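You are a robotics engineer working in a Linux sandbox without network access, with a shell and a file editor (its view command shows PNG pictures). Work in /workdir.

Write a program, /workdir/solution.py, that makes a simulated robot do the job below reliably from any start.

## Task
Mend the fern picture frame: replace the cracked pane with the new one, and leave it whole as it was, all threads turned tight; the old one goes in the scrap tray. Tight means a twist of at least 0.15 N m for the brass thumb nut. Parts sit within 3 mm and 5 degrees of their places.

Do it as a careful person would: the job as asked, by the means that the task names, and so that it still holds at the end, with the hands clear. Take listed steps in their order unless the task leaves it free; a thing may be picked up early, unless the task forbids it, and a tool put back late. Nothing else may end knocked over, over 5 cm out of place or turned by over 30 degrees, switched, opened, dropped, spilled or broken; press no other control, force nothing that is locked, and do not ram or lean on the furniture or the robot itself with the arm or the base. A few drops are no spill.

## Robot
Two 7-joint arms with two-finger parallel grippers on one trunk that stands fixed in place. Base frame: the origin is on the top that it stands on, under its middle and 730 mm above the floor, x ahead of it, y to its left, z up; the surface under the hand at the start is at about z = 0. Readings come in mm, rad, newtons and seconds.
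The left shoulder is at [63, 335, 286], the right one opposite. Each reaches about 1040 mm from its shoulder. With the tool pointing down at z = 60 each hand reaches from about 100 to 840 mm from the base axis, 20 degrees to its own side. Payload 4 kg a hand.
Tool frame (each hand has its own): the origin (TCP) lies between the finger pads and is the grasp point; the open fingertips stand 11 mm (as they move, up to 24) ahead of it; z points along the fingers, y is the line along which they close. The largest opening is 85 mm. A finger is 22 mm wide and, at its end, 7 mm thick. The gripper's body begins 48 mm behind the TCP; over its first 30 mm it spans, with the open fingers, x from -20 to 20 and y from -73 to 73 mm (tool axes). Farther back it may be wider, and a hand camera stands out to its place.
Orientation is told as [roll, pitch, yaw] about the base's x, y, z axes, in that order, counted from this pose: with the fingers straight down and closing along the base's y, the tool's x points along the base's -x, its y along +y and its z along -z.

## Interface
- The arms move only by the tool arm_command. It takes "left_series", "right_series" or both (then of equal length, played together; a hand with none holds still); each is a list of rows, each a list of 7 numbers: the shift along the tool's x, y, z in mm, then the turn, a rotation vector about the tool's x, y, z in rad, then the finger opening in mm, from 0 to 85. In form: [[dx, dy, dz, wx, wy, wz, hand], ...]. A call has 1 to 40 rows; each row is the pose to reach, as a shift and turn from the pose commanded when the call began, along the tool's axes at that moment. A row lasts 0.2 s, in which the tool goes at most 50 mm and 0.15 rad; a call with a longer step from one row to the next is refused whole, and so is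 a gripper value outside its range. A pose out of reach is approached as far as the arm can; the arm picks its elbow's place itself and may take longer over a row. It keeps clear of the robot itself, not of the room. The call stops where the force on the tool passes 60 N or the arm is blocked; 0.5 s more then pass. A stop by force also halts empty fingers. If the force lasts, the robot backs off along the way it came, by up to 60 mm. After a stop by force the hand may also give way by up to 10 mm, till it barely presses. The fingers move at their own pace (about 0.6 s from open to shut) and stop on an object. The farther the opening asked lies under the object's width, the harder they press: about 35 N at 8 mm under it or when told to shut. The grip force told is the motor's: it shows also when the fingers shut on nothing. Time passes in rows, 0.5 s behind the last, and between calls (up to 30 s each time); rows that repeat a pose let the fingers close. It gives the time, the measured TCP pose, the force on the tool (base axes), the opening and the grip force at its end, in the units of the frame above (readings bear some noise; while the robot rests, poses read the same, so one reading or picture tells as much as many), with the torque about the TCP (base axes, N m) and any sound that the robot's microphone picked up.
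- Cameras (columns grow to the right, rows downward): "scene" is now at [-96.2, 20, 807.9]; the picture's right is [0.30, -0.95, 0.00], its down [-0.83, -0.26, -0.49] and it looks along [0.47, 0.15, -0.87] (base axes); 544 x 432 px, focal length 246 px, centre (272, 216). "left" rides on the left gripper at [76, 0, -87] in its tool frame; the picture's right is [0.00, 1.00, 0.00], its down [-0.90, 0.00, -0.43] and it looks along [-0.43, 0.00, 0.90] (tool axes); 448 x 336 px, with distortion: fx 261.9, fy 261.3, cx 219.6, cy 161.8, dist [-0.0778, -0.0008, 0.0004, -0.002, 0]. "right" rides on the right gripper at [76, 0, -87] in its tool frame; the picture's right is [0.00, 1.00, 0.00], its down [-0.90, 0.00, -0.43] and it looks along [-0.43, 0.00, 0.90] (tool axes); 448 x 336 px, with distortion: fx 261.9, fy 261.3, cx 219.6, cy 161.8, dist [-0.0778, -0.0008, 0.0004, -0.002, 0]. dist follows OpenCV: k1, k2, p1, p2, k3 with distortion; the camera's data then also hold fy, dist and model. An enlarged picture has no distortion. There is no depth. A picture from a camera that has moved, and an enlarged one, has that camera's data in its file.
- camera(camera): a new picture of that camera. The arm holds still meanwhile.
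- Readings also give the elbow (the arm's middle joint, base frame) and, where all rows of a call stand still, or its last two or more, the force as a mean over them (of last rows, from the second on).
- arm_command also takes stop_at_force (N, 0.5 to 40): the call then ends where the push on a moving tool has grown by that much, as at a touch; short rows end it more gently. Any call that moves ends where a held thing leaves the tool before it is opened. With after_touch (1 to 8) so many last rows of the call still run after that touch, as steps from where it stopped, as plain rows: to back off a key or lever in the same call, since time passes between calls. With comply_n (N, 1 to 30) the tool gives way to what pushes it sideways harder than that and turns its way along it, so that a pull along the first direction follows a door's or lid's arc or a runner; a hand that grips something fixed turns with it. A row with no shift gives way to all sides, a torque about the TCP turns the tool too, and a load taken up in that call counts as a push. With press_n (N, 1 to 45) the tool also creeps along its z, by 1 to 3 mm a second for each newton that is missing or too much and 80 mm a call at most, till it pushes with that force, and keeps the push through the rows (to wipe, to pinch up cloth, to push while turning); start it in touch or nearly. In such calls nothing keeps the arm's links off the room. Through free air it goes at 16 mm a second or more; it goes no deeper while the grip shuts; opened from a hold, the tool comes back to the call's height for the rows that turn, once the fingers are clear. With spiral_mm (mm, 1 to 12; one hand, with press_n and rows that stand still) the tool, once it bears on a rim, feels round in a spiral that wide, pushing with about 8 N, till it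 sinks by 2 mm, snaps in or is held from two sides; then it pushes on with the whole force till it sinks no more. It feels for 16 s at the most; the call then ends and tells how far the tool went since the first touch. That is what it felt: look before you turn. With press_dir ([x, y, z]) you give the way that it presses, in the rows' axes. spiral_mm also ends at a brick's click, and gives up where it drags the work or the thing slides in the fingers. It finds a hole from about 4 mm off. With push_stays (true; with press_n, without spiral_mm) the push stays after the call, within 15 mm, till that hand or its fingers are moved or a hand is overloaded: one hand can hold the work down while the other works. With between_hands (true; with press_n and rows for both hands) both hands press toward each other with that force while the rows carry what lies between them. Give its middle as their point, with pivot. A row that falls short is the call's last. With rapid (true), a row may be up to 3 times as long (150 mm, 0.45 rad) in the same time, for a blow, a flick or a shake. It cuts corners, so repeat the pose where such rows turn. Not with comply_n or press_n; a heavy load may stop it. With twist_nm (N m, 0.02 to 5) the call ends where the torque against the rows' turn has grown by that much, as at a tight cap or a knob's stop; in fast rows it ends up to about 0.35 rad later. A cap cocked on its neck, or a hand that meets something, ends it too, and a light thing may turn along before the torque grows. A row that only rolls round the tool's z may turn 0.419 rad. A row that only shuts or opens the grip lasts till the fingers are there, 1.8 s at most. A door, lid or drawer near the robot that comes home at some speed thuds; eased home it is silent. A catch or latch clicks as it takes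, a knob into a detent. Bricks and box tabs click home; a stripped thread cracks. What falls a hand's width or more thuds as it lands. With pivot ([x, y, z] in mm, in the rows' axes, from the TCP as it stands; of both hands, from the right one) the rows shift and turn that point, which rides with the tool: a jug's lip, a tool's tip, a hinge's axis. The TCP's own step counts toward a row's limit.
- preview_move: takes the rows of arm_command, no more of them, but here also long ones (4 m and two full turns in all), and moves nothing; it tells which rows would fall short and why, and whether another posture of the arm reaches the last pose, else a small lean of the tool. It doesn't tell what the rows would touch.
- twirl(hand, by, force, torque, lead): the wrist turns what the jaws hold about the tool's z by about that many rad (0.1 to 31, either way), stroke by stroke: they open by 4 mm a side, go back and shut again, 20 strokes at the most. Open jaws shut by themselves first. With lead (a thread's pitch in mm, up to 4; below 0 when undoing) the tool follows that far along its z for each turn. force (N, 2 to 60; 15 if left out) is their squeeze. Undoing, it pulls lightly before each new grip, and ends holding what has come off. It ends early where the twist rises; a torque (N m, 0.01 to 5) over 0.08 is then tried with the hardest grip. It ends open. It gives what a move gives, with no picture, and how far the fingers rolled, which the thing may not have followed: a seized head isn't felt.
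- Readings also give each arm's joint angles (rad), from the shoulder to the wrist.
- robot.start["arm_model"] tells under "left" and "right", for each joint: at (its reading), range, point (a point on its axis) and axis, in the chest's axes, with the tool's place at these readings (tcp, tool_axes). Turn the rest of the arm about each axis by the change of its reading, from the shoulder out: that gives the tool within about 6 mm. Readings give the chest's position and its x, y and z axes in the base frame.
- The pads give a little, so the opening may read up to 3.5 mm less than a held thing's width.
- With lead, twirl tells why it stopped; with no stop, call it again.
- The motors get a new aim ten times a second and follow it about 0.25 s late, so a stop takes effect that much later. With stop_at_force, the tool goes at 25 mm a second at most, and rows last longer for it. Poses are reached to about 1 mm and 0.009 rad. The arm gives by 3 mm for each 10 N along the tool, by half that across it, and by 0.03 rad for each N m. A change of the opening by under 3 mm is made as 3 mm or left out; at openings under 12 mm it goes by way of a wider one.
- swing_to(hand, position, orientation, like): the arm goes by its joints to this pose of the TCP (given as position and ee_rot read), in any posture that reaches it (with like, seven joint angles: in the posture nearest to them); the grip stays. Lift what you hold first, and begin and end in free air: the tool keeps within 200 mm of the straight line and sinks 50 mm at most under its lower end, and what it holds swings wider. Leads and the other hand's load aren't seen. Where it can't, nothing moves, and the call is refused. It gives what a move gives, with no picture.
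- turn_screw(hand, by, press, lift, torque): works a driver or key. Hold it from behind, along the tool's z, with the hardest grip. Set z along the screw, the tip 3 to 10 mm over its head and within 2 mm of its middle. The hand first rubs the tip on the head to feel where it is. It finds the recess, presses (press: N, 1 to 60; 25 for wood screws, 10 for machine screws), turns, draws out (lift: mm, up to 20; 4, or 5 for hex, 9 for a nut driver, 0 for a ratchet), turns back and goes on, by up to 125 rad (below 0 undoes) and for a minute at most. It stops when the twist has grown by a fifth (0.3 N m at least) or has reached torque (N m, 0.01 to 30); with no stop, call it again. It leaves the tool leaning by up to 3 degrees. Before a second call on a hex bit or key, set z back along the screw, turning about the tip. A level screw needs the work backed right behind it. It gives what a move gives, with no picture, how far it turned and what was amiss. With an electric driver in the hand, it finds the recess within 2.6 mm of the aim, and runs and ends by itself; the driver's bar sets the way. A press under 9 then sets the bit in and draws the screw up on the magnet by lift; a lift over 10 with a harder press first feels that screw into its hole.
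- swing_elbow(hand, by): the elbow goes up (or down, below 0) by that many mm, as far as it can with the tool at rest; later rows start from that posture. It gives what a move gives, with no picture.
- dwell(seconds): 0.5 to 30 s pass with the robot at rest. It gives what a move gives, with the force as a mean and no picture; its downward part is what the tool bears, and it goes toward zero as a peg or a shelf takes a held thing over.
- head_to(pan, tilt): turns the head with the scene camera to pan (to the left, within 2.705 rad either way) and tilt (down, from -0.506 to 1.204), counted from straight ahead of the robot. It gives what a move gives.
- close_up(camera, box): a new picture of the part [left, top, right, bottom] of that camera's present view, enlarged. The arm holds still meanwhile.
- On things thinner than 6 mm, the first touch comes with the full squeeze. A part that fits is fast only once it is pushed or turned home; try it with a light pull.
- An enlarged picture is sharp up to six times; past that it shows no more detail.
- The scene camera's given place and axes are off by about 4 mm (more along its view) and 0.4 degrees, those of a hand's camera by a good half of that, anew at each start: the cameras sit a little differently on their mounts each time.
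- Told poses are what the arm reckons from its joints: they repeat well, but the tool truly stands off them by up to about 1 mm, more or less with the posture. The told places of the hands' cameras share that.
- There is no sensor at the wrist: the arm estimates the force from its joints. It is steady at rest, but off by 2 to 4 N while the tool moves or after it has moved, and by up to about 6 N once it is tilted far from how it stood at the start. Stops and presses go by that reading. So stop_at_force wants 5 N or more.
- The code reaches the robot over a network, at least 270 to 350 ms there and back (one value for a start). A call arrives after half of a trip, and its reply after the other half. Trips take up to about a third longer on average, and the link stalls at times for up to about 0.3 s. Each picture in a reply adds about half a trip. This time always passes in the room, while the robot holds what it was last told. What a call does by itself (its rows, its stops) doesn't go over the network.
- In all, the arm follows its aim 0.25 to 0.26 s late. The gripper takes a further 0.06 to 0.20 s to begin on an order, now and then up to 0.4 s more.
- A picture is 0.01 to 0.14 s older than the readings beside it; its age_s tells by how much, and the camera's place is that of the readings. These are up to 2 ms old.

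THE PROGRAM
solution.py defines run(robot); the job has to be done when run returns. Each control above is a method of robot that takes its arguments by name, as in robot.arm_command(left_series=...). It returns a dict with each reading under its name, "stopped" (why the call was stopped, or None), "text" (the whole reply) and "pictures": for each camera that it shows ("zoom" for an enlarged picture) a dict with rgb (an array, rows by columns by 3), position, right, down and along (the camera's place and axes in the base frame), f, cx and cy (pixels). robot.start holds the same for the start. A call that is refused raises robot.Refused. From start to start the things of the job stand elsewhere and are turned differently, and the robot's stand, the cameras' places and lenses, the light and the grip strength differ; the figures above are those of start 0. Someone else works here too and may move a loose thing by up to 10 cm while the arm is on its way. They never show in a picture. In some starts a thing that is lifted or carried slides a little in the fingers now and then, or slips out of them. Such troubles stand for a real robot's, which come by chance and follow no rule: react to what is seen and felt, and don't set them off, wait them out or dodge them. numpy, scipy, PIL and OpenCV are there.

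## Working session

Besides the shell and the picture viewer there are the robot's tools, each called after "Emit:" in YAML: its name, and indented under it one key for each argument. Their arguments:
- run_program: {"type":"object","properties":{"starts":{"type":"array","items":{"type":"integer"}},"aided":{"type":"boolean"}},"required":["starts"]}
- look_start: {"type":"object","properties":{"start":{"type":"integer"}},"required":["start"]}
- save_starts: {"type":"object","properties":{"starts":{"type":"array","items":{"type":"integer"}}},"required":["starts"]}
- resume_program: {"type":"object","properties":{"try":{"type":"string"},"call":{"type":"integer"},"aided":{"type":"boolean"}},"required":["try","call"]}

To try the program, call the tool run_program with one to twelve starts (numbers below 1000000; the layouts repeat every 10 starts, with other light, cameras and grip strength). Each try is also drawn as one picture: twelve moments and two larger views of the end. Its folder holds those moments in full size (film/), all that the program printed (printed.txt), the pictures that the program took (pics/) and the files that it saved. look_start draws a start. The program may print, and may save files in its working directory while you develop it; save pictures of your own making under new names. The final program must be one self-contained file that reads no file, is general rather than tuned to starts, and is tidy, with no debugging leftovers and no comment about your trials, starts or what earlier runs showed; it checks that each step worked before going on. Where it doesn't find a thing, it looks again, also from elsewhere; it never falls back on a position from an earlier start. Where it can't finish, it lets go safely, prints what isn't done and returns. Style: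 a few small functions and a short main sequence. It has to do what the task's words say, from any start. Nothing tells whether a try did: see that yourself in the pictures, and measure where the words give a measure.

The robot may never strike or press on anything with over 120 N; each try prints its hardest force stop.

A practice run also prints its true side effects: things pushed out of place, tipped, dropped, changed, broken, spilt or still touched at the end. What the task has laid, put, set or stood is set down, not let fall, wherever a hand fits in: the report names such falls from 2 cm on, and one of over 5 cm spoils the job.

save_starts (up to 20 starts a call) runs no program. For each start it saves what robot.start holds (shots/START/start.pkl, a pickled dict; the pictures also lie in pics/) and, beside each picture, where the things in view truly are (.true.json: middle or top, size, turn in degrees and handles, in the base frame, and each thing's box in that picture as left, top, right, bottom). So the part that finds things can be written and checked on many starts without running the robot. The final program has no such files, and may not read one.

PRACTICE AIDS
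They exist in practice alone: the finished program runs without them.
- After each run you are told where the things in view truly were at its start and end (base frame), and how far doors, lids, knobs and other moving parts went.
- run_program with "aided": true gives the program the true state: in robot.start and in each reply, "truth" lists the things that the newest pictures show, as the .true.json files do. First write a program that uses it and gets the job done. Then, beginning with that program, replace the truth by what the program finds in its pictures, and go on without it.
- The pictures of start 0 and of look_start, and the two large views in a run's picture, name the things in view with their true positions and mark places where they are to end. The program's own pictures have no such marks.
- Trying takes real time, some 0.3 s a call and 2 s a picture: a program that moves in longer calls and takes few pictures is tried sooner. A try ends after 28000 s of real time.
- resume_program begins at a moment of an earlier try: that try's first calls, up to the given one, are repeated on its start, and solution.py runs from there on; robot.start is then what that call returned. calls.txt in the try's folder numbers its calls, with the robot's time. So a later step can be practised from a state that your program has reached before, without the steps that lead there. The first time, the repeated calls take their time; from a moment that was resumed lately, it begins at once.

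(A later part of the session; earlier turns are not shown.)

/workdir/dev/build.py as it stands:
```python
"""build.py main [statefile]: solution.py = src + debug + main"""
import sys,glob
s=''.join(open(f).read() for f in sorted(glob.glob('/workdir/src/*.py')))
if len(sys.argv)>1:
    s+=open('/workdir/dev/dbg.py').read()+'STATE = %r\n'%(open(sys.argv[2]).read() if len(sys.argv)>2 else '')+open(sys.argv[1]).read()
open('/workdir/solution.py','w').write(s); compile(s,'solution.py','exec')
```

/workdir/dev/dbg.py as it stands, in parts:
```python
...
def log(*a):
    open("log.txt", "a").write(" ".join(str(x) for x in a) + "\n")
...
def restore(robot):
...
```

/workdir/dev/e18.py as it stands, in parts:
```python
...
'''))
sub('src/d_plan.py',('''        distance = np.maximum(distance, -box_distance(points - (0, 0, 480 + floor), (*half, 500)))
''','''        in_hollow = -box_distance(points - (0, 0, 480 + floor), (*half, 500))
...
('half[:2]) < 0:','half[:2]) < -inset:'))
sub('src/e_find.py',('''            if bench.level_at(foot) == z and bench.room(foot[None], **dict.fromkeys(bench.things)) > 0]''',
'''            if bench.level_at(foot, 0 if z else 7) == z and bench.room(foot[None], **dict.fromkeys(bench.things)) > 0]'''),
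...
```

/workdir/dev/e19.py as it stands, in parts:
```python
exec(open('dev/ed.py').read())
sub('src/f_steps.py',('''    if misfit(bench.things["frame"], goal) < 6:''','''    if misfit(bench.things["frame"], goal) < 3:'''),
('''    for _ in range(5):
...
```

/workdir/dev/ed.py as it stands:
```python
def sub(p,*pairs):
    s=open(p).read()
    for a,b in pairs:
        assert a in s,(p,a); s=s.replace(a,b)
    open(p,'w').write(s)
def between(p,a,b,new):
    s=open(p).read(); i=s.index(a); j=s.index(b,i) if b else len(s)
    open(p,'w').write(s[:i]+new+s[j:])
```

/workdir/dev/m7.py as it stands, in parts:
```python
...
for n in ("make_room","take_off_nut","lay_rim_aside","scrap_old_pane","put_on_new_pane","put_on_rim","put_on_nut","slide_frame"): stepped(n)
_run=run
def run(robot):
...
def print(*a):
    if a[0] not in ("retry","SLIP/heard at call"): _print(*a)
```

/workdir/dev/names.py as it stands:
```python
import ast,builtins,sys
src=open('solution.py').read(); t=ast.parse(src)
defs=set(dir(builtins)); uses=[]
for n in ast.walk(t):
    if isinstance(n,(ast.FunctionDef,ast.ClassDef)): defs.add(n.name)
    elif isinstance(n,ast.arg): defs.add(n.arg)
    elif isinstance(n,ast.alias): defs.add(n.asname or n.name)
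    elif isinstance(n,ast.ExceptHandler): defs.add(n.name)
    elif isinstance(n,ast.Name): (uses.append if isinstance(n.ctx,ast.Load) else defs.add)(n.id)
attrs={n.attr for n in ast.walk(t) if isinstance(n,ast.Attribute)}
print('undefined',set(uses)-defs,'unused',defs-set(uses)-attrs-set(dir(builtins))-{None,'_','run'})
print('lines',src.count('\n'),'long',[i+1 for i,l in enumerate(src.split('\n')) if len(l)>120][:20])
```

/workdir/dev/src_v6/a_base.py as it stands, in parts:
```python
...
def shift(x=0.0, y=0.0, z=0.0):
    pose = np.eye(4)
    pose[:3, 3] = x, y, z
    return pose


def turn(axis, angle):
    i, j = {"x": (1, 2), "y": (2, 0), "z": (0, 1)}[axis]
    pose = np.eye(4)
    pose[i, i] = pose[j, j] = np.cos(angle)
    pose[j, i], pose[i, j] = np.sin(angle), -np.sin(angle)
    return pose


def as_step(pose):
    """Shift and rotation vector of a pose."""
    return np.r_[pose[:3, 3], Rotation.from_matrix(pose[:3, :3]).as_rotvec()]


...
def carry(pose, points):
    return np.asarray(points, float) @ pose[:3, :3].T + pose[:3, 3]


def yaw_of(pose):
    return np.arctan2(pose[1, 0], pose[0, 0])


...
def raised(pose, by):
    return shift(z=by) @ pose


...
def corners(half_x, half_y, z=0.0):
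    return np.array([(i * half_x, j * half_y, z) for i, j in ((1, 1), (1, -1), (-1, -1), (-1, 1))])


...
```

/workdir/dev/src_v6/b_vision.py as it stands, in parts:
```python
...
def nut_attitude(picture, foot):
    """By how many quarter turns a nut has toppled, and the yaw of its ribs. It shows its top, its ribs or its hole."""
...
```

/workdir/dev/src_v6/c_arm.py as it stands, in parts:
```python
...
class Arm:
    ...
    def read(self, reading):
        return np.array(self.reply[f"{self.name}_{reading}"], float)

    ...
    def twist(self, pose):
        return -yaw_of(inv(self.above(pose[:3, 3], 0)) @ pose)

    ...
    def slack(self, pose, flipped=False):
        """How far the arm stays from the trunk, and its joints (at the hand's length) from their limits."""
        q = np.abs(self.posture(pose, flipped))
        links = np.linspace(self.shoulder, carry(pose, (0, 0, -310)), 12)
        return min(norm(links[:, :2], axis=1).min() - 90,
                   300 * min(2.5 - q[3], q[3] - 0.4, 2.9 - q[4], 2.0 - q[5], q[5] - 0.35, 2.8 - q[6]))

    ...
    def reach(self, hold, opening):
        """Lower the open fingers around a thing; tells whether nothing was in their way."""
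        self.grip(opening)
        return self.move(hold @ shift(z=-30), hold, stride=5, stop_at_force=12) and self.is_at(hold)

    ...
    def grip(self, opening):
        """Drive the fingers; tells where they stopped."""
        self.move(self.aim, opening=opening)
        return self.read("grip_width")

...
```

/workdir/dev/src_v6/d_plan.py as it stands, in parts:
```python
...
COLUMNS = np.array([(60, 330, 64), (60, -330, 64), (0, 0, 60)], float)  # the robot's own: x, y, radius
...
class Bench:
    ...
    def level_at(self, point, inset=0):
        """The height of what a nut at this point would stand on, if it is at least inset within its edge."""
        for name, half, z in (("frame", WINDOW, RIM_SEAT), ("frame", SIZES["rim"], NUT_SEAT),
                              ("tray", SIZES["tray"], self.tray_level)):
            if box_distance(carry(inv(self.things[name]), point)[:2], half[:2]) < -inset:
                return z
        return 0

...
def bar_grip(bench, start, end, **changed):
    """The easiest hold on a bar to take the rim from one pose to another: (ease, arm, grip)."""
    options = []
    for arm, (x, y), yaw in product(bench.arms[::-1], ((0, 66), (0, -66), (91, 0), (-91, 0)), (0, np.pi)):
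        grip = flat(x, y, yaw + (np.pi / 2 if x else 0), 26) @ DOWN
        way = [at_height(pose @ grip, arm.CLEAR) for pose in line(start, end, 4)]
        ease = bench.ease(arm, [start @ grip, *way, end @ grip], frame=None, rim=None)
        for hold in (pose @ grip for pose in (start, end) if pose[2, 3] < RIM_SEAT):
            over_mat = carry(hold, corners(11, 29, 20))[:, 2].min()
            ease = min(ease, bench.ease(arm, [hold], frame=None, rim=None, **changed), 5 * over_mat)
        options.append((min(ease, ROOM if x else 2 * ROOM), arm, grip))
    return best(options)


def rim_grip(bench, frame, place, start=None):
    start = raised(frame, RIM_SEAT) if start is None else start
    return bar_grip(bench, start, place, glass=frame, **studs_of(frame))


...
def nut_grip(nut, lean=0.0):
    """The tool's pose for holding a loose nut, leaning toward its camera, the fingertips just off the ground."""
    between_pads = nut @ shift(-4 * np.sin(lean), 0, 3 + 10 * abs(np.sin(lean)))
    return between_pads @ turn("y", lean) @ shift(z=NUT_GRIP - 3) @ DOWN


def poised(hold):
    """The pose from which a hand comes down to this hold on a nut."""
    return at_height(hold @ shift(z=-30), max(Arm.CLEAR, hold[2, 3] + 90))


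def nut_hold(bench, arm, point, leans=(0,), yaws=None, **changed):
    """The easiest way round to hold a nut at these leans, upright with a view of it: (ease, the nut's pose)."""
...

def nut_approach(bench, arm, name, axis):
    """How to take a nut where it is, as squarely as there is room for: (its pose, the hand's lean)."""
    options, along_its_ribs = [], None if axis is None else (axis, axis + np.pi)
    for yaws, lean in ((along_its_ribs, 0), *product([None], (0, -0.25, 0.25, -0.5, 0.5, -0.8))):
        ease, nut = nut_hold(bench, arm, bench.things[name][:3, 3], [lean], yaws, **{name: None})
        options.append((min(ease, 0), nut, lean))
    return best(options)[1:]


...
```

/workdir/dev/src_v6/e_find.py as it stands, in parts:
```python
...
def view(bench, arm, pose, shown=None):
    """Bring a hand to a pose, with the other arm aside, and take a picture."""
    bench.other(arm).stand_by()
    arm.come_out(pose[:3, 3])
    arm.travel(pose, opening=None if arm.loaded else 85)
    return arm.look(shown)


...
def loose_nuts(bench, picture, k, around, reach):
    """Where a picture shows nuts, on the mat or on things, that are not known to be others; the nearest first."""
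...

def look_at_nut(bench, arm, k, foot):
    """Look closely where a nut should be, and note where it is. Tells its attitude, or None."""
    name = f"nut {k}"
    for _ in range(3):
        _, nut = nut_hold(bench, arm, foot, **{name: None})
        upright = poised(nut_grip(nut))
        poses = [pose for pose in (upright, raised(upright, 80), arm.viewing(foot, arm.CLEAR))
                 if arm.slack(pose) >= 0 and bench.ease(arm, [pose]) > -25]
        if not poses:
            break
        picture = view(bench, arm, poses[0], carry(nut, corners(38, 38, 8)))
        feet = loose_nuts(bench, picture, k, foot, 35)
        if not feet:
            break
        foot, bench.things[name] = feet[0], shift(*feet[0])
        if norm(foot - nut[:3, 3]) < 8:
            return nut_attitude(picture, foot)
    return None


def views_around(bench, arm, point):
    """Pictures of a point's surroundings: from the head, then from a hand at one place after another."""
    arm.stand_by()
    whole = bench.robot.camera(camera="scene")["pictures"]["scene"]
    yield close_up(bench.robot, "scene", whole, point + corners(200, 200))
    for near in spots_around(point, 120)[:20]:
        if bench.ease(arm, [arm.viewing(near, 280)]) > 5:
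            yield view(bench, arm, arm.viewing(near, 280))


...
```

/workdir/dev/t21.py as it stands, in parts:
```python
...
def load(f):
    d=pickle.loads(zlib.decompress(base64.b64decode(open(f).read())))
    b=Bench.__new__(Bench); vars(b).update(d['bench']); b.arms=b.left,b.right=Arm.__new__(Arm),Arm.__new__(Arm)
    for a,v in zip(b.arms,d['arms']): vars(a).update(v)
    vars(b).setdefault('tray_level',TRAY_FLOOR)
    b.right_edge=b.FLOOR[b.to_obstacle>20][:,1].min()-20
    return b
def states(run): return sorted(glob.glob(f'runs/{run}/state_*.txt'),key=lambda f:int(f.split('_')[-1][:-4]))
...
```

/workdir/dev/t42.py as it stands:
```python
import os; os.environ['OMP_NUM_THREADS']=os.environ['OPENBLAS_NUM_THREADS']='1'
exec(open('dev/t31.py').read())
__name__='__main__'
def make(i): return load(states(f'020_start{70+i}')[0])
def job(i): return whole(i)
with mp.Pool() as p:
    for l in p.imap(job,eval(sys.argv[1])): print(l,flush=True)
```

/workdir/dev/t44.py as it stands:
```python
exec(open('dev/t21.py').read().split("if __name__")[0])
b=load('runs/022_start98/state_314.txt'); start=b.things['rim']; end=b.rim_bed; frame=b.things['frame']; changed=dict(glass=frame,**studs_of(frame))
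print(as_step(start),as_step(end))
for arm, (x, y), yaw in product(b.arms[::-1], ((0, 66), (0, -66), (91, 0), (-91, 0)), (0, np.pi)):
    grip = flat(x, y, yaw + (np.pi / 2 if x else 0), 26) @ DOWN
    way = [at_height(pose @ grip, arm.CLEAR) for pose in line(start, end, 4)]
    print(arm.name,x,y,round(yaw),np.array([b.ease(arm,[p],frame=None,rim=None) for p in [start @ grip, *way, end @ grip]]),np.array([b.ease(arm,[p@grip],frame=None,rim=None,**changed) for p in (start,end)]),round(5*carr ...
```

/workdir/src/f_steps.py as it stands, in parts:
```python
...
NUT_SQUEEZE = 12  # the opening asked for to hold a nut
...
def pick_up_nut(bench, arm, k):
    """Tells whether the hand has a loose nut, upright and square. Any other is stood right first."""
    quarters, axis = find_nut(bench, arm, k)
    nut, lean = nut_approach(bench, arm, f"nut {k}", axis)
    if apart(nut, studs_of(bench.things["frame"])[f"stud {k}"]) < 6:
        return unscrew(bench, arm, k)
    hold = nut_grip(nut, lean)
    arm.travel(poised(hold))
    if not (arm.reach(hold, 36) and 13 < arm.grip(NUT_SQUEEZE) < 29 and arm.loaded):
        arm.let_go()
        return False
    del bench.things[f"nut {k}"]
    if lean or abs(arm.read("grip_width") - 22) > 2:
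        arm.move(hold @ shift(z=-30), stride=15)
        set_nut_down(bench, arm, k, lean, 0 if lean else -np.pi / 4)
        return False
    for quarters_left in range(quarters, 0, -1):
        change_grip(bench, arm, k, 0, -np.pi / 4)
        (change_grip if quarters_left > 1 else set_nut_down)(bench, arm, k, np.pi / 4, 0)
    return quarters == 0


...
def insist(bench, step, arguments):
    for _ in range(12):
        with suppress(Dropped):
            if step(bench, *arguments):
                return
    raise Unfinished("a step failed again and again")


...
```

View /workdir/m.png

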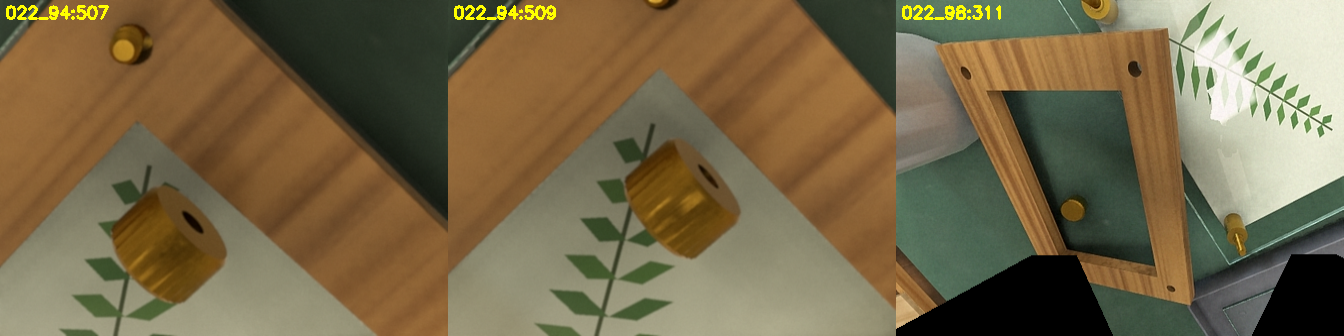

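```bash
cd /workdir && cat > dev/e20.py <<'E'
exec(open('dev/ed.py').read())
between('src/e_find.py','def look_at_nut','def views_around','''def look_at_nut(bench, arm, k, foot):
    """Look closely where a nut should be, and note where it is. Tells its attitude, or None."""
    for _ in range(3):
        pose = nut_view(bench, arm, foot, **{f"nut {k}": None})
        if pose is None:
            break
        picture = view(bench, arm, pose, foot + carry(turn("z", yaw_of(pose)), corners(38, 38, 8)))
        feet = loose_nuts(bench, picture, k, foot, 35)
        if not feet:
            break
        expected, foot, bench.things[f"nut {k}"] = foot, feet[0], shift(*feet[0])
        if norm(foot - expected) < 8:
            return nut_attitude(picture, foot)
    return None


''')
sub('src/d_plan.py',('''def nut_approach(''','''def nut_view(bench, arm, point, **changed):
    """The pose for a close look at a nut, as upright as there is room for, or None."""
    for lean, lift in ((0, 0), (0, 80), (-0.4, 0), (-0.7, 0)):
        _, nut = nut_hold(bench, arm, point, [lean], **changed)
        pose = raised(poised(nut_grip(nut, lean)), lift)
        if arm.slack(pose) >= 0 and bench.ease(arm, [pose]) > -20:
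            return pose
    return None


def nut_approach('''),
('''        ease = bench.ease(arm, [start @ grip, *way, end @ grip], frame=None, rim=None)
''','''        ease = bench.ease(arm, [start @ grip, *way, end @ grip], frame=None, rim=None)
        ease = min(ease, *(100 * (2.6 - abs(arm.twist(pose @ grip))) for pose in (start, end)))
'''))
sub('src/f_steps.py',('''    if not (arm.reach(hold, 36) and 13 < arm.grip(NUT_SQUEEZE) < 29 and arm.loaded):
''','''    reached = arm.reach(hold, 36)
    if not (13 < arm.grip(NUT_SQUEEZE) < 29 and arm.loaded):
'''),
('''    if lean or abs(arm.read("grip_width") - 22) > 2:''','''    if lean or not reached or abs(arm.read("grip_width") - 22) > 2:'''))
E
python dev/t42.py 'range(10)' | sed 's/ [0-9]*s$//' > /tmp/a.txt; python dev/e20.py;  python dev/t42.py 'range(10)' | sed 's/ [0-9]*s$//' > /tmp/b.txt; diff /tmp/a.txt /tmp/b.txt
cat > dev/t45.py <<'E'
import os; os.environ['OMP_NUM_THREADS']=os.environ['OPENBLAS_NUM_THREADS']='1'
exec(open('dev/t21.py').read().split("if __name__")[0])
import multiprocessing as mp
b=load(states('022_start90')[-1]); b.things.pop('rim')
def job(p):
    out=''
    for arm in (b.left,b.right):
        q=np.array([*p,0.]); q[2]=b.level_at(q); b.things['nut 0']=shift(*q)
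        if min(norm(q[:2]-c[:2]) for c in COLUMNS)<58: out+='O'; continue
        v=nut_view(b,arm,q,**{'nut 0':None}); n,lean=nut_approach(b,arm,'nut 0',None); e=nut_hold(b,arm,q,[lean],**{'nut 0':None})[0]
        out+='v' if v is None else 'X' if e<-20 else 'x' if e<-8 else '.' if not lean else '/'
    return out
print(job((118,300)))
xs,ys=range(520,-41,-20),range(640,-301,-20)
with mp.Pool() as p: R=np.array(p.map(job,list(product(xs,ys)))).reshape(len(xs),-1)
for x,r in zip(xs,R): print('%4d'%x,''.join(c[0] for c in r),'  ',''.join(c[1] for c in r))
E
time python dev/t45.py
```

```text
1c1
< 0 slide [0. 0.] 10 e28 lvl14 rim [120. 145.] r e16 q1.9 r230,280 r460,230 r430,60 r160,140 [r 335,150,71:9 310,-75,4:6 ] n q6>1.11 q1>0.13 n q6>0.51 q1>0.31
---
> 0 slide [0. 0.] 10 e28 lvl14 rim [435. 400.] l e14 q9.0 r230,280 r460,230 r430,60 r200,120 [r 335,150,71:9 110,100,0:7 ] n q6>1.11 q1>0.13 n q6>0.51 q1>0.31
3c3
< 2 slide [45. 15.] 20 e28 lvl14 rim [105. 145.] r e9 q1.6 r180,280 l420,300 r420,140 r130,130 [r 285,250,71:11 360,-75,4:14 ] [l 310,25,4:11 285,250,71:11 ] n q6>0.83 q1>0.40 n q6>0.46 q1>0.45
---
> 2 slide [45. 15.] 20 e28 lvl14 rim [105. 145.] r e9 q1.6 r180,280 l420,300 r420,140 r130,130 [l 310,25,4:11 285,250,71:11 ] [r 285,250,71:11 360,-75,4:14 ] n q6>0.83 q1>0.40 n q6>0.46 q1>0.45
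9,10c9,10
< 8 slide [ 30. -15.] 40 e28 lvl14 rim [105. 175.] r e11 q1.7 r130,200 l420,360 r430,130 r160,60 [l 310,50,4:10 310,250,71:14 ] [r 310,50,4:13 310,50,4:10 ] n q6>1.00 q1>0.37 F q6>0.49 q1>0.65
< 9 slide [45.  0.] 10 e28 lvl14 rim [405.  -5.] r e16 q0.4 r140,130 l370,140 r390,-40 l160,-150 [l 235,0,71:13 235,0,71:12 ] [r 235,0,71:10 235,0,71:14 ] n q6>1.15 q1>-0.25 n q6>0.96 q1>-0.25
---
> 8 slide [ 30. -15.] 40 e28 lvl14 rim [105. 175.] r e11 q1.7 r130,200 l420,360 r430,130 r160,60 [r 310,50,4:13 310,50,4:10 ] [l 310,50,4:10 310,250,71:14 ] n q6>1.00 q1>0.37 F q6>0.49 q1>0.65
> 9 slide [45.  0.] 10 e28 lvl14 rim [405.  -5.] r e16 q0.4 r140,130 l370,140 r390,-40 l160,-150 [r 235,0,71:10 235,0,71:14 ] [l 235,0,71:13 235,0,71:12 ] n q6>1.15 q1>-0.25 n q6>0.96 q1>-0.25
v/
 520 vvv///////////xxxxx///xxxxxxxxxxxxxxxxxxxxvvvvvv    vvvvvvvv////////////x////xxxxxxxxxxxxxxxxxXvvvvv
 500 xx//////////////////////////xx///////////vvvvvvv    vvvvvvvx///////////////////xxxx////xxxxxxxxxxxx/
 480 x//...................../////////////////xxXvvvv    vvvvvvv//////////////...///////////////////xxxx/
 460 x//..........................////////////xxxvvvv    vvvvvvx/////////////........//////////////xx////
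 440 ///................/....................//xxvvvv    vvvvvv////////////xx.................../////.///
 420 ///..............././.xxx.....././/.....////Xvvv    vvvvvx///////////xx/../xx.......///......////...
 400 ///.........///////./......xx//..////...///xXvvv    vvvvvx///////////x../......xx//..///......//.///
 380 ///......//////////..////..././//........//xXvvv    vvvvv////////////xx..////..././.x........../////
 360 ///....////////////.//....//..///........//xXXvv    vvvvXXXx/////////.x.//....//.././........///////
 340 ///.../////////////./.....././///........//xxxXX    vvvvxXXXv////////.x./.....//.x/......../////////
 320 ///..xxxxx/////////./....../././/.........///vvv    vvvvXXXXXXxxx////.X./....../.x/./.....//////////
 300 //..xXXXXXXXx/////..//....//././/........../////    vvvXXXvXXXXXxxx/....//....//.x///....///////////
 280 x/.xxXXXXXXXXXx/x/./...////.././.........../////    vvvXvXvvXXXXXXx/.../...////..x//....////////////
 260 x/.xXXXXXXXXXXXxx/xXX.....././.............////.    vvvXXXvXXXXXXXX/..//x....../.x./.../////////////
 240 xxxXXXXXXXXXXXXxxxxxxxxXXX.////../......//////..    vvvXXXXXXXXXXXX/..././///x.//x././//////////////
 220 xxXXXXXXXXXXXXXXxx/////xxxxx///..x///......//...    vvXXXXXXXXXXXXx/..........///....///////////////
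 200 xxxXXXXXXXXXXXXx//////////x/////.../////........    vvXXXXvXXXXvXXx..................///////////////
 180 xxxxxxXXXXXXXXXXx///////////////................    vvXXXXvXXXXXXXx//................///////////////
 160 xx//x//xxXXXXXXvv////////////////.............//    vvvXXXXXXXXXXXx////.............////////////////
 140 xx////xxxxxXXvvvvvv////////////////..........///    vvvXXXXXXXXXXXxx////..........////////////////vv
 120 xx/////x//xXvvvvvvvv////////////////........////    vvvxxxxXXXXXXXXx/////........////////////////vvv
 100 xx//////xx/vvvOOOOvvv///////////x////./////////O    vvv/xxxx/xvxXXOOOO/////////.///////////////vvvvO
  80 Xx//////x//vvOOOOOOvv////////xxxxx////////////OO    vvv/xxxx/vvvvOOOOOO////////////xxxxx///////vvvOO
  60 vvxx///////vvOOOOOOvv///////xxvvvx///////////xOO    vvvvvvxxvvvvvOOOOOOx///////////xvvvx///////vvvOO
  40 vvx////////vvOOOOOOvv///////xvOOOOO//////////xOO    vvvvvv/xvvvvvOOOOOOx//////////OOOOOvx//////vvvOO
  20 vXv//////x/vvvOOOOvvvxx////vvvOOOOOx/////////vvO    vvvvvv/xvvvvvvOOOOvv/////////xOOOOOvvv////xvvvvO
   0 vXv/////////vvvvvvvvXx/xx/vvvvOOOOOx/////////vvv    vvvvvv/xvvvvvvvvvvvv/////////xOOOOOvvvv/x//xXvvv
 -20 vxvxxvvvvvvvvvvvvvvvvxXxv/vvvvOOOOOX////////vvvv    vvvvvv/vvvvvvvvvvvvvv////////XOOOOOvvvv/vvvvvvvv
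 -40 vXXvxvvvxvxvvvvvvvvvXvXv/vvvvvOOOOOX////////vxvv    vvvvvvvvvvvvvvvvvvvxv////////XOOOOOvvvvvvxvvvvvv
real	2m22.027s
user	4m33.050s
sys	0m0.050s
```

```bash
cd /workdir && cat > dev/e21.py <<'E'
exec(open('dev/ed.py').read())
sub('src/d_plan.py',('(-0.4, 0), (-0.7, 0)):','(-0.4, 0), (-0.7, 0), (0.4, 0)):'),('100 * (2.6 - abs(arm.twist','300 * (2.8 - abs(arm.twist'))
E
python dev/e21.py;  python dev/t42.py 'range(10)' | sed 's/ [0-9]*s$//' > /tmp/b.txt; diff <(cut -d[ -f1-3 /tmp/a.txt) <(cut -d[ -f1-3 /tmp/b.txt); sed -i 's/^xs,ys=.*/xs,ys=range(180,-21,-20),range(440,-101,-20)/' dev/t45.py; python dev/t45.py; cat >> dev/t44.py <<'E'
e,a,g=rim_grip(b,frame,end,start); print('chosen',e,a.name,as_step(g),a.twist(start@g))
E
python dev/t44.py | tail -1
```

```text
X/
 180 XXXXXXx///////////////......    XXXXx//................/////
 160 XXXXXxx////////////////.....    XXXXx////.............//////
 140 xXXxxXxx/////////////////...    XXXXxx////..........////////
 120 xXxxXXXXx/////////////////..    XXXXXx/////......../////////
 100 /xxXOOOOXx////////////x////.    vxXXOOOO/////////.//////////
  80 //XOOOOOOX/////////xxxxx////    vvvOOOOOO////////////xxxxx//
  60 //XOOOOOOXx///////xxxXvx////    vvvOOOOOOx///////////xvXxx//
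  40 //XOOOOOOXx///////xxOOOOO///    vvvOOOOOOx//////////OOOOOxx/
  20 /vvvOOOOvvvxx////xvvOOOOOx//    vvvvOOOOvX/////////xOOOOOvvx
   0 //vvvvvvvvXx/xx/xvvvOOOOOx//    vvvvvvvvvv/////////xOOOOOvvv
 -20 xxxvvvvvvXXxXxx/vvvvOOOOOX//    vvvvvvvvvvv////////XOOOOOvvv
chosen -1.8680780340847747 right [  0.  -66.   26.    3.1   0.    0. ] 0.018619025590374632
```

```bash
cd /workdir && ls runs/022_start90/state* runs/022_start94/state_50* runs/022_start98/state_30*; python - <<'E'
S={90:open('/workdir/runs/022_start90/state_94.txt').read(),94:open('/workdir/runs/022_start94/state_504.txt').read(),98:open('/workdir/runs/022_start98/state_308.txt').read()}
m=open('/workdir/dev/m7.py').read().split('_run=run')[0]
m+='''
STATES=%r
def run(robot):
    global STATE
    t=robot.start["time"]; key=90 if t<400 else 98 if t<1000 else 94
    STATE=STATES[key]; bench=restore(robot)
    try: insist(bench,*{90:(take_off_nut,(bench.right,0)),94:(put_on_nut,(bench.left,2)),98:(put_on_rim,())}[key]); print("done")
    except Exception as e: log(traceback.format_exc()); print(repr(e))
'''%S
open('/workdir/dev/m8.py','w').write(m)
E
python dev/build.py dev/m8.py
```

```text
runs/022_start90/state_22.txt
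runs/022_start90/state_60.txt
runs/022_start90/state_94.txt
runs/022_start94/state_504.txt
runs/022_start98/state_308.txt
```

Emit:
resume_program:
  try: "022_start90"
  call: 94
  aided: true

```text
start 90: the program ran to its end; ended at 641 s after 149 calls; force stops 0; side effects: none; picture: runs/023_start90/film.png
truly, at the start (base frame, mm): fern picture middle [329.0, 172.0, 46.0], turned -111.0 degrees; new pane middle [239.0, 457.0, 66.0], turned -104.0 degrees; oak rim middle [329.0, 172.0, 77.0], turned -111.0 degrees; brass thumb nut middle [301.0, 276.0, 90.0], turned -111.0 degrees; brass thumb nut middle [239.0, 112.0, 90.0], turned -111.0 degrees; brass thumb nut middle [419.0, 232.0, 90.0], turned -111.0 degrees; brass thumb nut middle [357.0, 67.0, 90.0], turned -111.0 degrees; cracked pane middle [329.0, 172.0, 69.0], turned -111.0 degrees; scrap top [319.0, -119.0, 4.0], turned -82.0 degrees; easel leaflet middle [637.0, 431.0, 133.0], turned -90.0 degrees; felted block middle [239.0, 457.0, 32.0], turned -104.0 degrees; glazing leaflet middle [603.0, -83.0, 133.0], turned -93.0 degrees; scrap tray middle [319.0, -119.0, 15.0], turned -82.0 degrees; shipping label middle [183.0, 761.0, 75.0], turned -90.0 degrees; label feeder middle [209.0, 761.0, 38.0], turned -90.0 degrees
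truly, at the end (base frame, mm): fern picture middle [330.0, 171.0, 46.0], turned -100.0 degrees; new pane middle [239.0, 457.0, 66.0], turned -104.0 degrees; oak rim middle [330.0, 171.0, 77.0], turned -100.0 degrees; brass thumb nut middle [439.0, 40.0, 8.0], turned -10.0 degrees; brass thumb nut middle [252.0, 96.0, 90.0], turned -100.0 degrees; brass thumb nut middle [408.0, 246.0, 90.0], turned -100.0 degrees; brass thumb nut middle [376.0, 73.0, 90.0], turned -100.0 degrees; cracked pane middle [330.0, 171.0, 69.0], turned -100.0 degrees; scrap top [319.0, -119.0, 4.0], turned -82.0 degrees; glazing leaflet middle [603.0, -83.0, 133.0], turned -93.0 degrees; scrap tray middle [319.0, -119.0, 15.0], turned -82.0 degrees; shipping label middle [183.0, 761.0, 75.0], turned -90.0 degrees; easel leaflet middle [637.0, 431.0, 133.0], turned -90.0 degrees
retry take_off_nut 0
retry take_off_nut 0
retry take_off_nut 0
SLIP/heard at call 202
retry take_off_nut 0
SLIP/heard at call 222
retry take_off_nut 0
done
```

Emit:
resume_program:
  try: "022_start98"
  call: 308
  aided: true

```text
start 98: the program ran to its end; ended at 970 s after 44 calls; force stops 0; side effects: none; picture: runs/024_start98/film.png
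truly, at the start (base frame, mm): fern picture middle [279.0, 266.0, 46.0], turned -119.0 degrees; new pane middle [302.0, 625.0, 66.0], turned -60.0 degrees; oak rim middle [279.0, 266.0, 77.0], turned -119.0 degrees; brass thumb nut middle [267.0, 373.0, 90.0], turned -119.0 degrees; brass thumb nut middle [182.0, 220.0, 90.0], turned -119.0 degrees; brass thumb nut middle [377.0, 312.0, 90.0], turned -119.0 degrees; brass thumb nut middle [292.0, 158.0, 90.0], turned -119.0 degrees; cracked pane middle [279.0, 266.0, 69.0], turned -119.0 degrees; scrap top [312.0, -39.0, 4.0], turned -83.0 degrees; felted block middle [302.0, 625.0, 32.0], turned -60.0 degrees; easel leaflet middle [637.0, 531.0, 133.0], turned -90.0 degrees; glazing leaflet middle [603.0, 85.0, 133.0], turned -87.0 degrees; scrap tray middle [312.0, -39.0, 15.0], turned -83.0 degrees; shipping label middle [183.0, 861.0, 75.0], turned -90.0 degrees; label feeder middle [209.0, 861.0, 38.0], turned -90.0 degrees
truly, at the end (base frame, mm): 
retry lay_rim_aside
retry put_on_rim
done
```

Emit:
resume_program:
  try: "022_start94"
  call: 504
  aided: true

```text
start 94: the program ran to its end; ended at 2116 s after 116 calls; force stops 0; side effects: none; picture: runs/025_start94/film.png
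truly, at the start (base frame, mm): fern picture middle [200.0, 172.0, 46.0], turned -104.0 degrees; new pane middle [281.0, 525.0, 66.0], turned -61.0 degrees; oak rim middle [200.0, 172.0, 77.0], turned -104.0 degrees; brass thumb nut middle [159.0, 272.0, 90.0], turned -104.0 degrees; brass thumb nut middle [118.0, 101.0, 90.0], turned -104.0 degrees; brass thumb nut middle [282.0, 242.0, 90.0], turned -104.0 degrees; brass thumb nut middle [240.0, 71.0, 90.0], turned -104.0 degrees; cracked pane middle [200.0, 172.0, 69.0], turned -104.0 degrees; scrap top [321.0, -101.0, 4.0], turned -90.0 degrees; felted block middle [281.0, 525.0, 32.0], turned -61.0 degrees; scrap tray middle [321.0, -101.0, 15.0], turned -90.0 degrees; easel leaflet middle [637.0, 431.0, 133.0], turned -90.0 degrees; glazing leaflet middle [586.0, -143.0, 133.0], turned -77.0 degrees; shipping label middle [183.0, 761.0, 75.0], turned -90.0 degrees; label feeder middle [209.0, 761.0, 38.0], turned -90.0 degrees
truly, at the end (base frame, mm): fern picture middle [289.0, 177.0, 46.0], turned -83.0 degrees; new pane middle [290.0, 177.0, 69.0], turned -83.0 degrees; oak rim middle [288.0, 176.0, 77.0], turned -83.0 degrees; brass thumb nut middle [181.0, -21.0, 8.0], turned -27.0 degrees; brass thumb nut middle [342.0, 271.0, 90.0], turned 3.0 degrees; brass thumb nut middle [362.0, 96.0, 90.0], turned 91.0 degrees; cracked pane middle [321.0, -125.0, 6.0], turned 89.0 degrees; scrap top [322.0, -103.0, 4.0], turned -91.0 degrees; scrap tray middle [322.0, -103.0, 15.0], turned -91.0 degrees; glazing leaflet middle [586.0, -143.0, 133.0], turned -77.0 degrees; red team shirt middle [316.0, -389.0, 35.0], its own corners (two of the hem, then the upper outer ends) [[236.0, -383.0, 2.0], [315.0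, -363.0, 1.0], [334.0, -487.0, 1.0], [256.0, -316.0, 3.0]], the middle of its top edge [408.0, -441.0, 2.0], 18% lying open; easel leaflet middle [637.0, 431.0, 133.0], turned -90.0 degrees; felted block middle [281.0, 525.0, 32.0], turned -61.0 degrees
SLIP/heard at call 514
retry put_on_nut 2
retry put_on_nut 2
retry put_on_nut 2
retry put_on_nut 2
done
```

```bash
cd /workdir && ./lq 023_90 186 224 135 | grep -v "swing\|T fern\|T oak\|T crack\|T scrap"; echo; ./lq 025_94 510 516 150
```

```text
186 r 7 t 496.8 [351.2,-63.9,160.3] [-1.1,1.8,1.8] [0.04,-0.03,0.05] 22.4 34.8 
188 r 26 t 505.1 [319.5,0.5,159.9] [0.2,0.7,-1.0] [-0.24,-0.05,0.1] 22.4 35.6 
189 r 24 t 510.7 [340.6,-120.4,159.5] [-2.6,2.4,0.8] [-0.16,-0.27,0.12] 22.4 35.2 
 T nut [ 349. -133. 150.] -80.0 4
190 r 4 t 512.3 [341.2,-119.8,51.4] [-1.4,1.5,2.1] [-0.06,-0.19,0.11] 22.4 35.6 
 T nut [ 349. -133. 42.] -80.0 4
 T nut [252. 96. 90.] -100.0 0
 T nut [408. 246. 90.] -100.0 0
 T nut [376. 73. 90.] -100.0 0
191 r 8 sf=9 t 514.7 [351.9,-138.1,30.7] [-0.9,1.2,0.8] [-0.24,-0.01,0.05] 22.4 35.3 
 T nut [ 360. -151. 21.] -80.0 4
192 r 1 t 516.1 [351.8,-137.9,30.7] [-1.2,1.0,1.4] [-0.21,-0.04,0.09] 34.0 0.1 
 T nut [ 361. -154. 12.] -72.0 0
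=== FAILED take_off_nut 0
=== step take_off_nut 0
193 r 7 t 518.4 [351.5,-137.9,160.2] [-0.5,0.9,1.6] [0.09,0.05,-0.34] 34.0 0.1 
194 r 19 t 523.0 [319.5,0.4,160.5] [0.2,1.1,0.2] [-0.22,0.03,0.24] 85.2 0.1 
195 r 16 t 527.0 [359.8,-149.9,160.3] [-0.2,0.5,0.9] [-0.28,-0.02,0.06] 85.2 0.1 
 > loose_nuts [array([ 361.68, -154.09, 4. ])]
 > nut_attitude 0 None
 > nut_approach nut 0 [ 361.68 -154.09 4. 0. 0. 30.25] 0
197 r 16 t 531.6 [319.7,0.0,160.2] [-0.6,1.9,0.6] [-0.29,-0.27,0.03] 85.2 0.0 
198 r 4 t 533.4 [361.5,-154.1,160.2] [-0.5,0.9,0.4] [-0.25,-0.06,0.16] 85.2 0.0 
199 r 1 t 535.0 [361.4,-153.6,160.0] [-0.3,0.7,0.4] [-0.22,-0.01,0.19] 35.5 0.2 
200 r 26 sf=12 t 541.0 [361.7,-153.6,30.9] [-1.3,0.3,0.5] [-0.16,-0.23,0.42] 35.5 0.0 
201 r 1 t 542.2 [361.7,-153.6,31.0] [-1.1,0.8,0.8] [-0.19,-0.22,0.42] 22.4 36.9 
 > nut_place [ 440. 40. 0. 0. 0. -178.25]
202 r 7 t 545.3 [361.7,-153.7,99.7] [-1.0,0.4,0.6] [-0.22,-0.23,-0.04] 11.6 0.0 stopped in row 4 (right hand): the held thing left the 
 T nut [ 370. -156. 15.] -68.0 86
=== FAILED take_off_nut 0
=== step take_off_nut 0
203 r 4 t 546.9 [361.0,-153.9,160.3] [-0.4,0.1,0.5] [-0.13,-0.23,-0.04] 11.6 0.0 
204 r 5 t 548.7 [319.5,-0.3,159.9] [-1.6,0.1,1.3] [-0.09,-0.44,0.14] 84.8 0.0 
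205 r 16 t 552.9 [361.5,-154.7,160.4] [-0.2,0.8,0.4] [-0.1,-0.1,0.12] 84.8 0.1 
 > loose_nuts [array([ 371.16, -156.24, 4. ])]
207 r 16 t 557.5 [320.6,-0.6,160.1] [-0.5,1.5,0.4] [-0.39,-0.29,0.23] 84.8 0.1 
208 r 5 t 559.3 [371.0,-156.8,159.9] [0.0,0.7,0.5] [-0.39,0.0,0.31] 84.8 0.1 
 > loose_nuts [array([ 369.87, -155.64, 4. ])]
 > nut_attitude 1 -2.77
 > nut_approach nut 0 [ 369.87 -155.64 4. 0. 0. 21.54] 0
210 r 1 t 560.9 [370.2,-155.4,160.5] [-0.8,0.7,0.5] [-0.16,-0.34,0.12] 84.8 0.1 
211 r 1 t 562.3 [370.2,-155.3,160.2] [-0.7,0.8,0.4] [-0.17,-0.32,0.11] 36.0 0.0 
212 r 26 sf=12 t 568.3 [369.8,-155.8,31.3] [-1.0,-0.5,0.8] [0.1,-0.13,0.11] 36.0 0.0 
213 r 1 t 569.8 [369.7,-155.8,31.3] [-0.9,-0.6,0.9] [0.12,-0.12,0.11] 22.4 36.1 
 > nut_place [360. -75. 4. 0. 0. -51.31]
214 r 7 t 572.3 [369.8,-156.2,160.2] [-1.6,0.9,-0.3] [-0.24,-0.38,0.03] 22.4 35.7 
 T nut [ 370. -156. 144.] -70.0 86
215 r 8 t 574.7 [320.4,0.1,159.7] [-0.6,0.2,0.9] [-0.23,-0.27,0.28] 22.4 35.3 
 T nut [320. 0. 143.] -39.0 86
216 r 19 t 579.3 [359.7,-75.2,160.7] [-1.3,1.1,0.7] [-0.37,-0.4,0.39] 22.4 35.3 
 T nut [360. -76. 144.] -143.0 86
217 r 4 t 581.1 [360.0,-75.9,60.7] [-1.4,1.2,-0.9] [-0.15,-0.21,0.13] 22.4 36.3 
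 T nut [360. -77. 45.] -142.0 86
218 r 8 sf=9 t 583.5 [360.2,-74.8,31.2] [-1.4,0.7,0.9] [-0.27,-0.33,0.25] 22.4 35.7 
 T nut [360. -76. 15.] -142.0 86
219 r 1 t 584.7 [360.1,-74.8,31.1] [-1.3,0.8,0.7] [-0.28,-0.3,0.25] 34.0 0.0 
220 r 18 t 589.1 [351.5,-64.1,31.3] [0.2,1.0,1.9] [-0.12,-0.08,0.24] 34.0 0.1 
221 r 1 t 590.3 [351.4,-64.2,30.8] [0.5,1.0,2.0] [-0.12,-0.03,0.3] 22.4 34.5 
 > change_grip None
 > nut_place [ 360. -150. 4. 0. 0. 122.64]
222 r 7 t 596.6 [351.6,-64.3,104.9] [-1.5,1.5,1.0] [-0.2,-0.17,-0.03] 12.1 0.0 stopped in row 5 (right hand): the held thing left the t
 T nut [357. -77. 12.] -151.0 0
=== FAILED take_off_nut 0
=== step take_off_nut 0
223 r 3 t 598.1 [351.9,-63.9,160.0] [0.2,1.3,0.1] [-0.17,-0.13,-0.18] 12.1 0.0 

510 l 1 t 1702.4 [319.8,130.3,189.4] [-0.4,-2.0,-0.7] [0.34,-0.03,-0.14] 84.7 0.1 
511 l 14 t 1706.0 [328.7,141.3,189.7] [-0.8,-0.3,-0.7] [-0.02,-0.03,-0.09] 84.7 0.1 
512 l 1 t 1707.4 [328.8,141.3,189.5] [-0.9,-0.1,-0.6] [0.01,-0.03,-0.1] 36.1 0.0 
513 l 19 sf=12 t 1712.0 [326.0,132.1,108.3] [-1.9,1.1,1.5] [0.05,-0.04,-0.03] 36.1 0.0 stopped in row 19 (left hand): the force on the tool changed by
514 l 1 t 1713.8 [326.5,132.1,108.7] [-1.6,-1.2,3.3] [0.29,-0.28,-0.05] 12.3 1.2 stopped in row 1 (left hand): the held thing left the tool
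 T nut [322. 111. 82.] 28.0 89
515 l 1 t 1715.0 [326.1,132.2,108.7] [-2.0,-1.5,0.8] [0.35,-0.24,-0.08] 26.0 0.0 
516 l 9 sf=15 t 1717.6 [332.9,153.1,148.3] [-2.0,-2.1,-1.3] [0.26,-0.27,-0.27] 26.0 0.0 
=== FAILED put_on_nut 2
=== step put_on_nut 2
```

```bash
cd /workdir && cp -r src dev/src_v7 && python dev/build.py && python dev/names.py && grep -n -i "truth\|open(\|pickle\|debug\|trial\|print(" solution.py; md5sum solution.py
```

```text
undefined set() unused {'__init__'}
lines 1345 long []
1345:        print(f"Stopped: {reason}. Not done: {'; '.join(name for name, *_ in to_do) or 'parking the arms'}.")
6bc975af6540c02d51c8943c0927a003  solution.py
```

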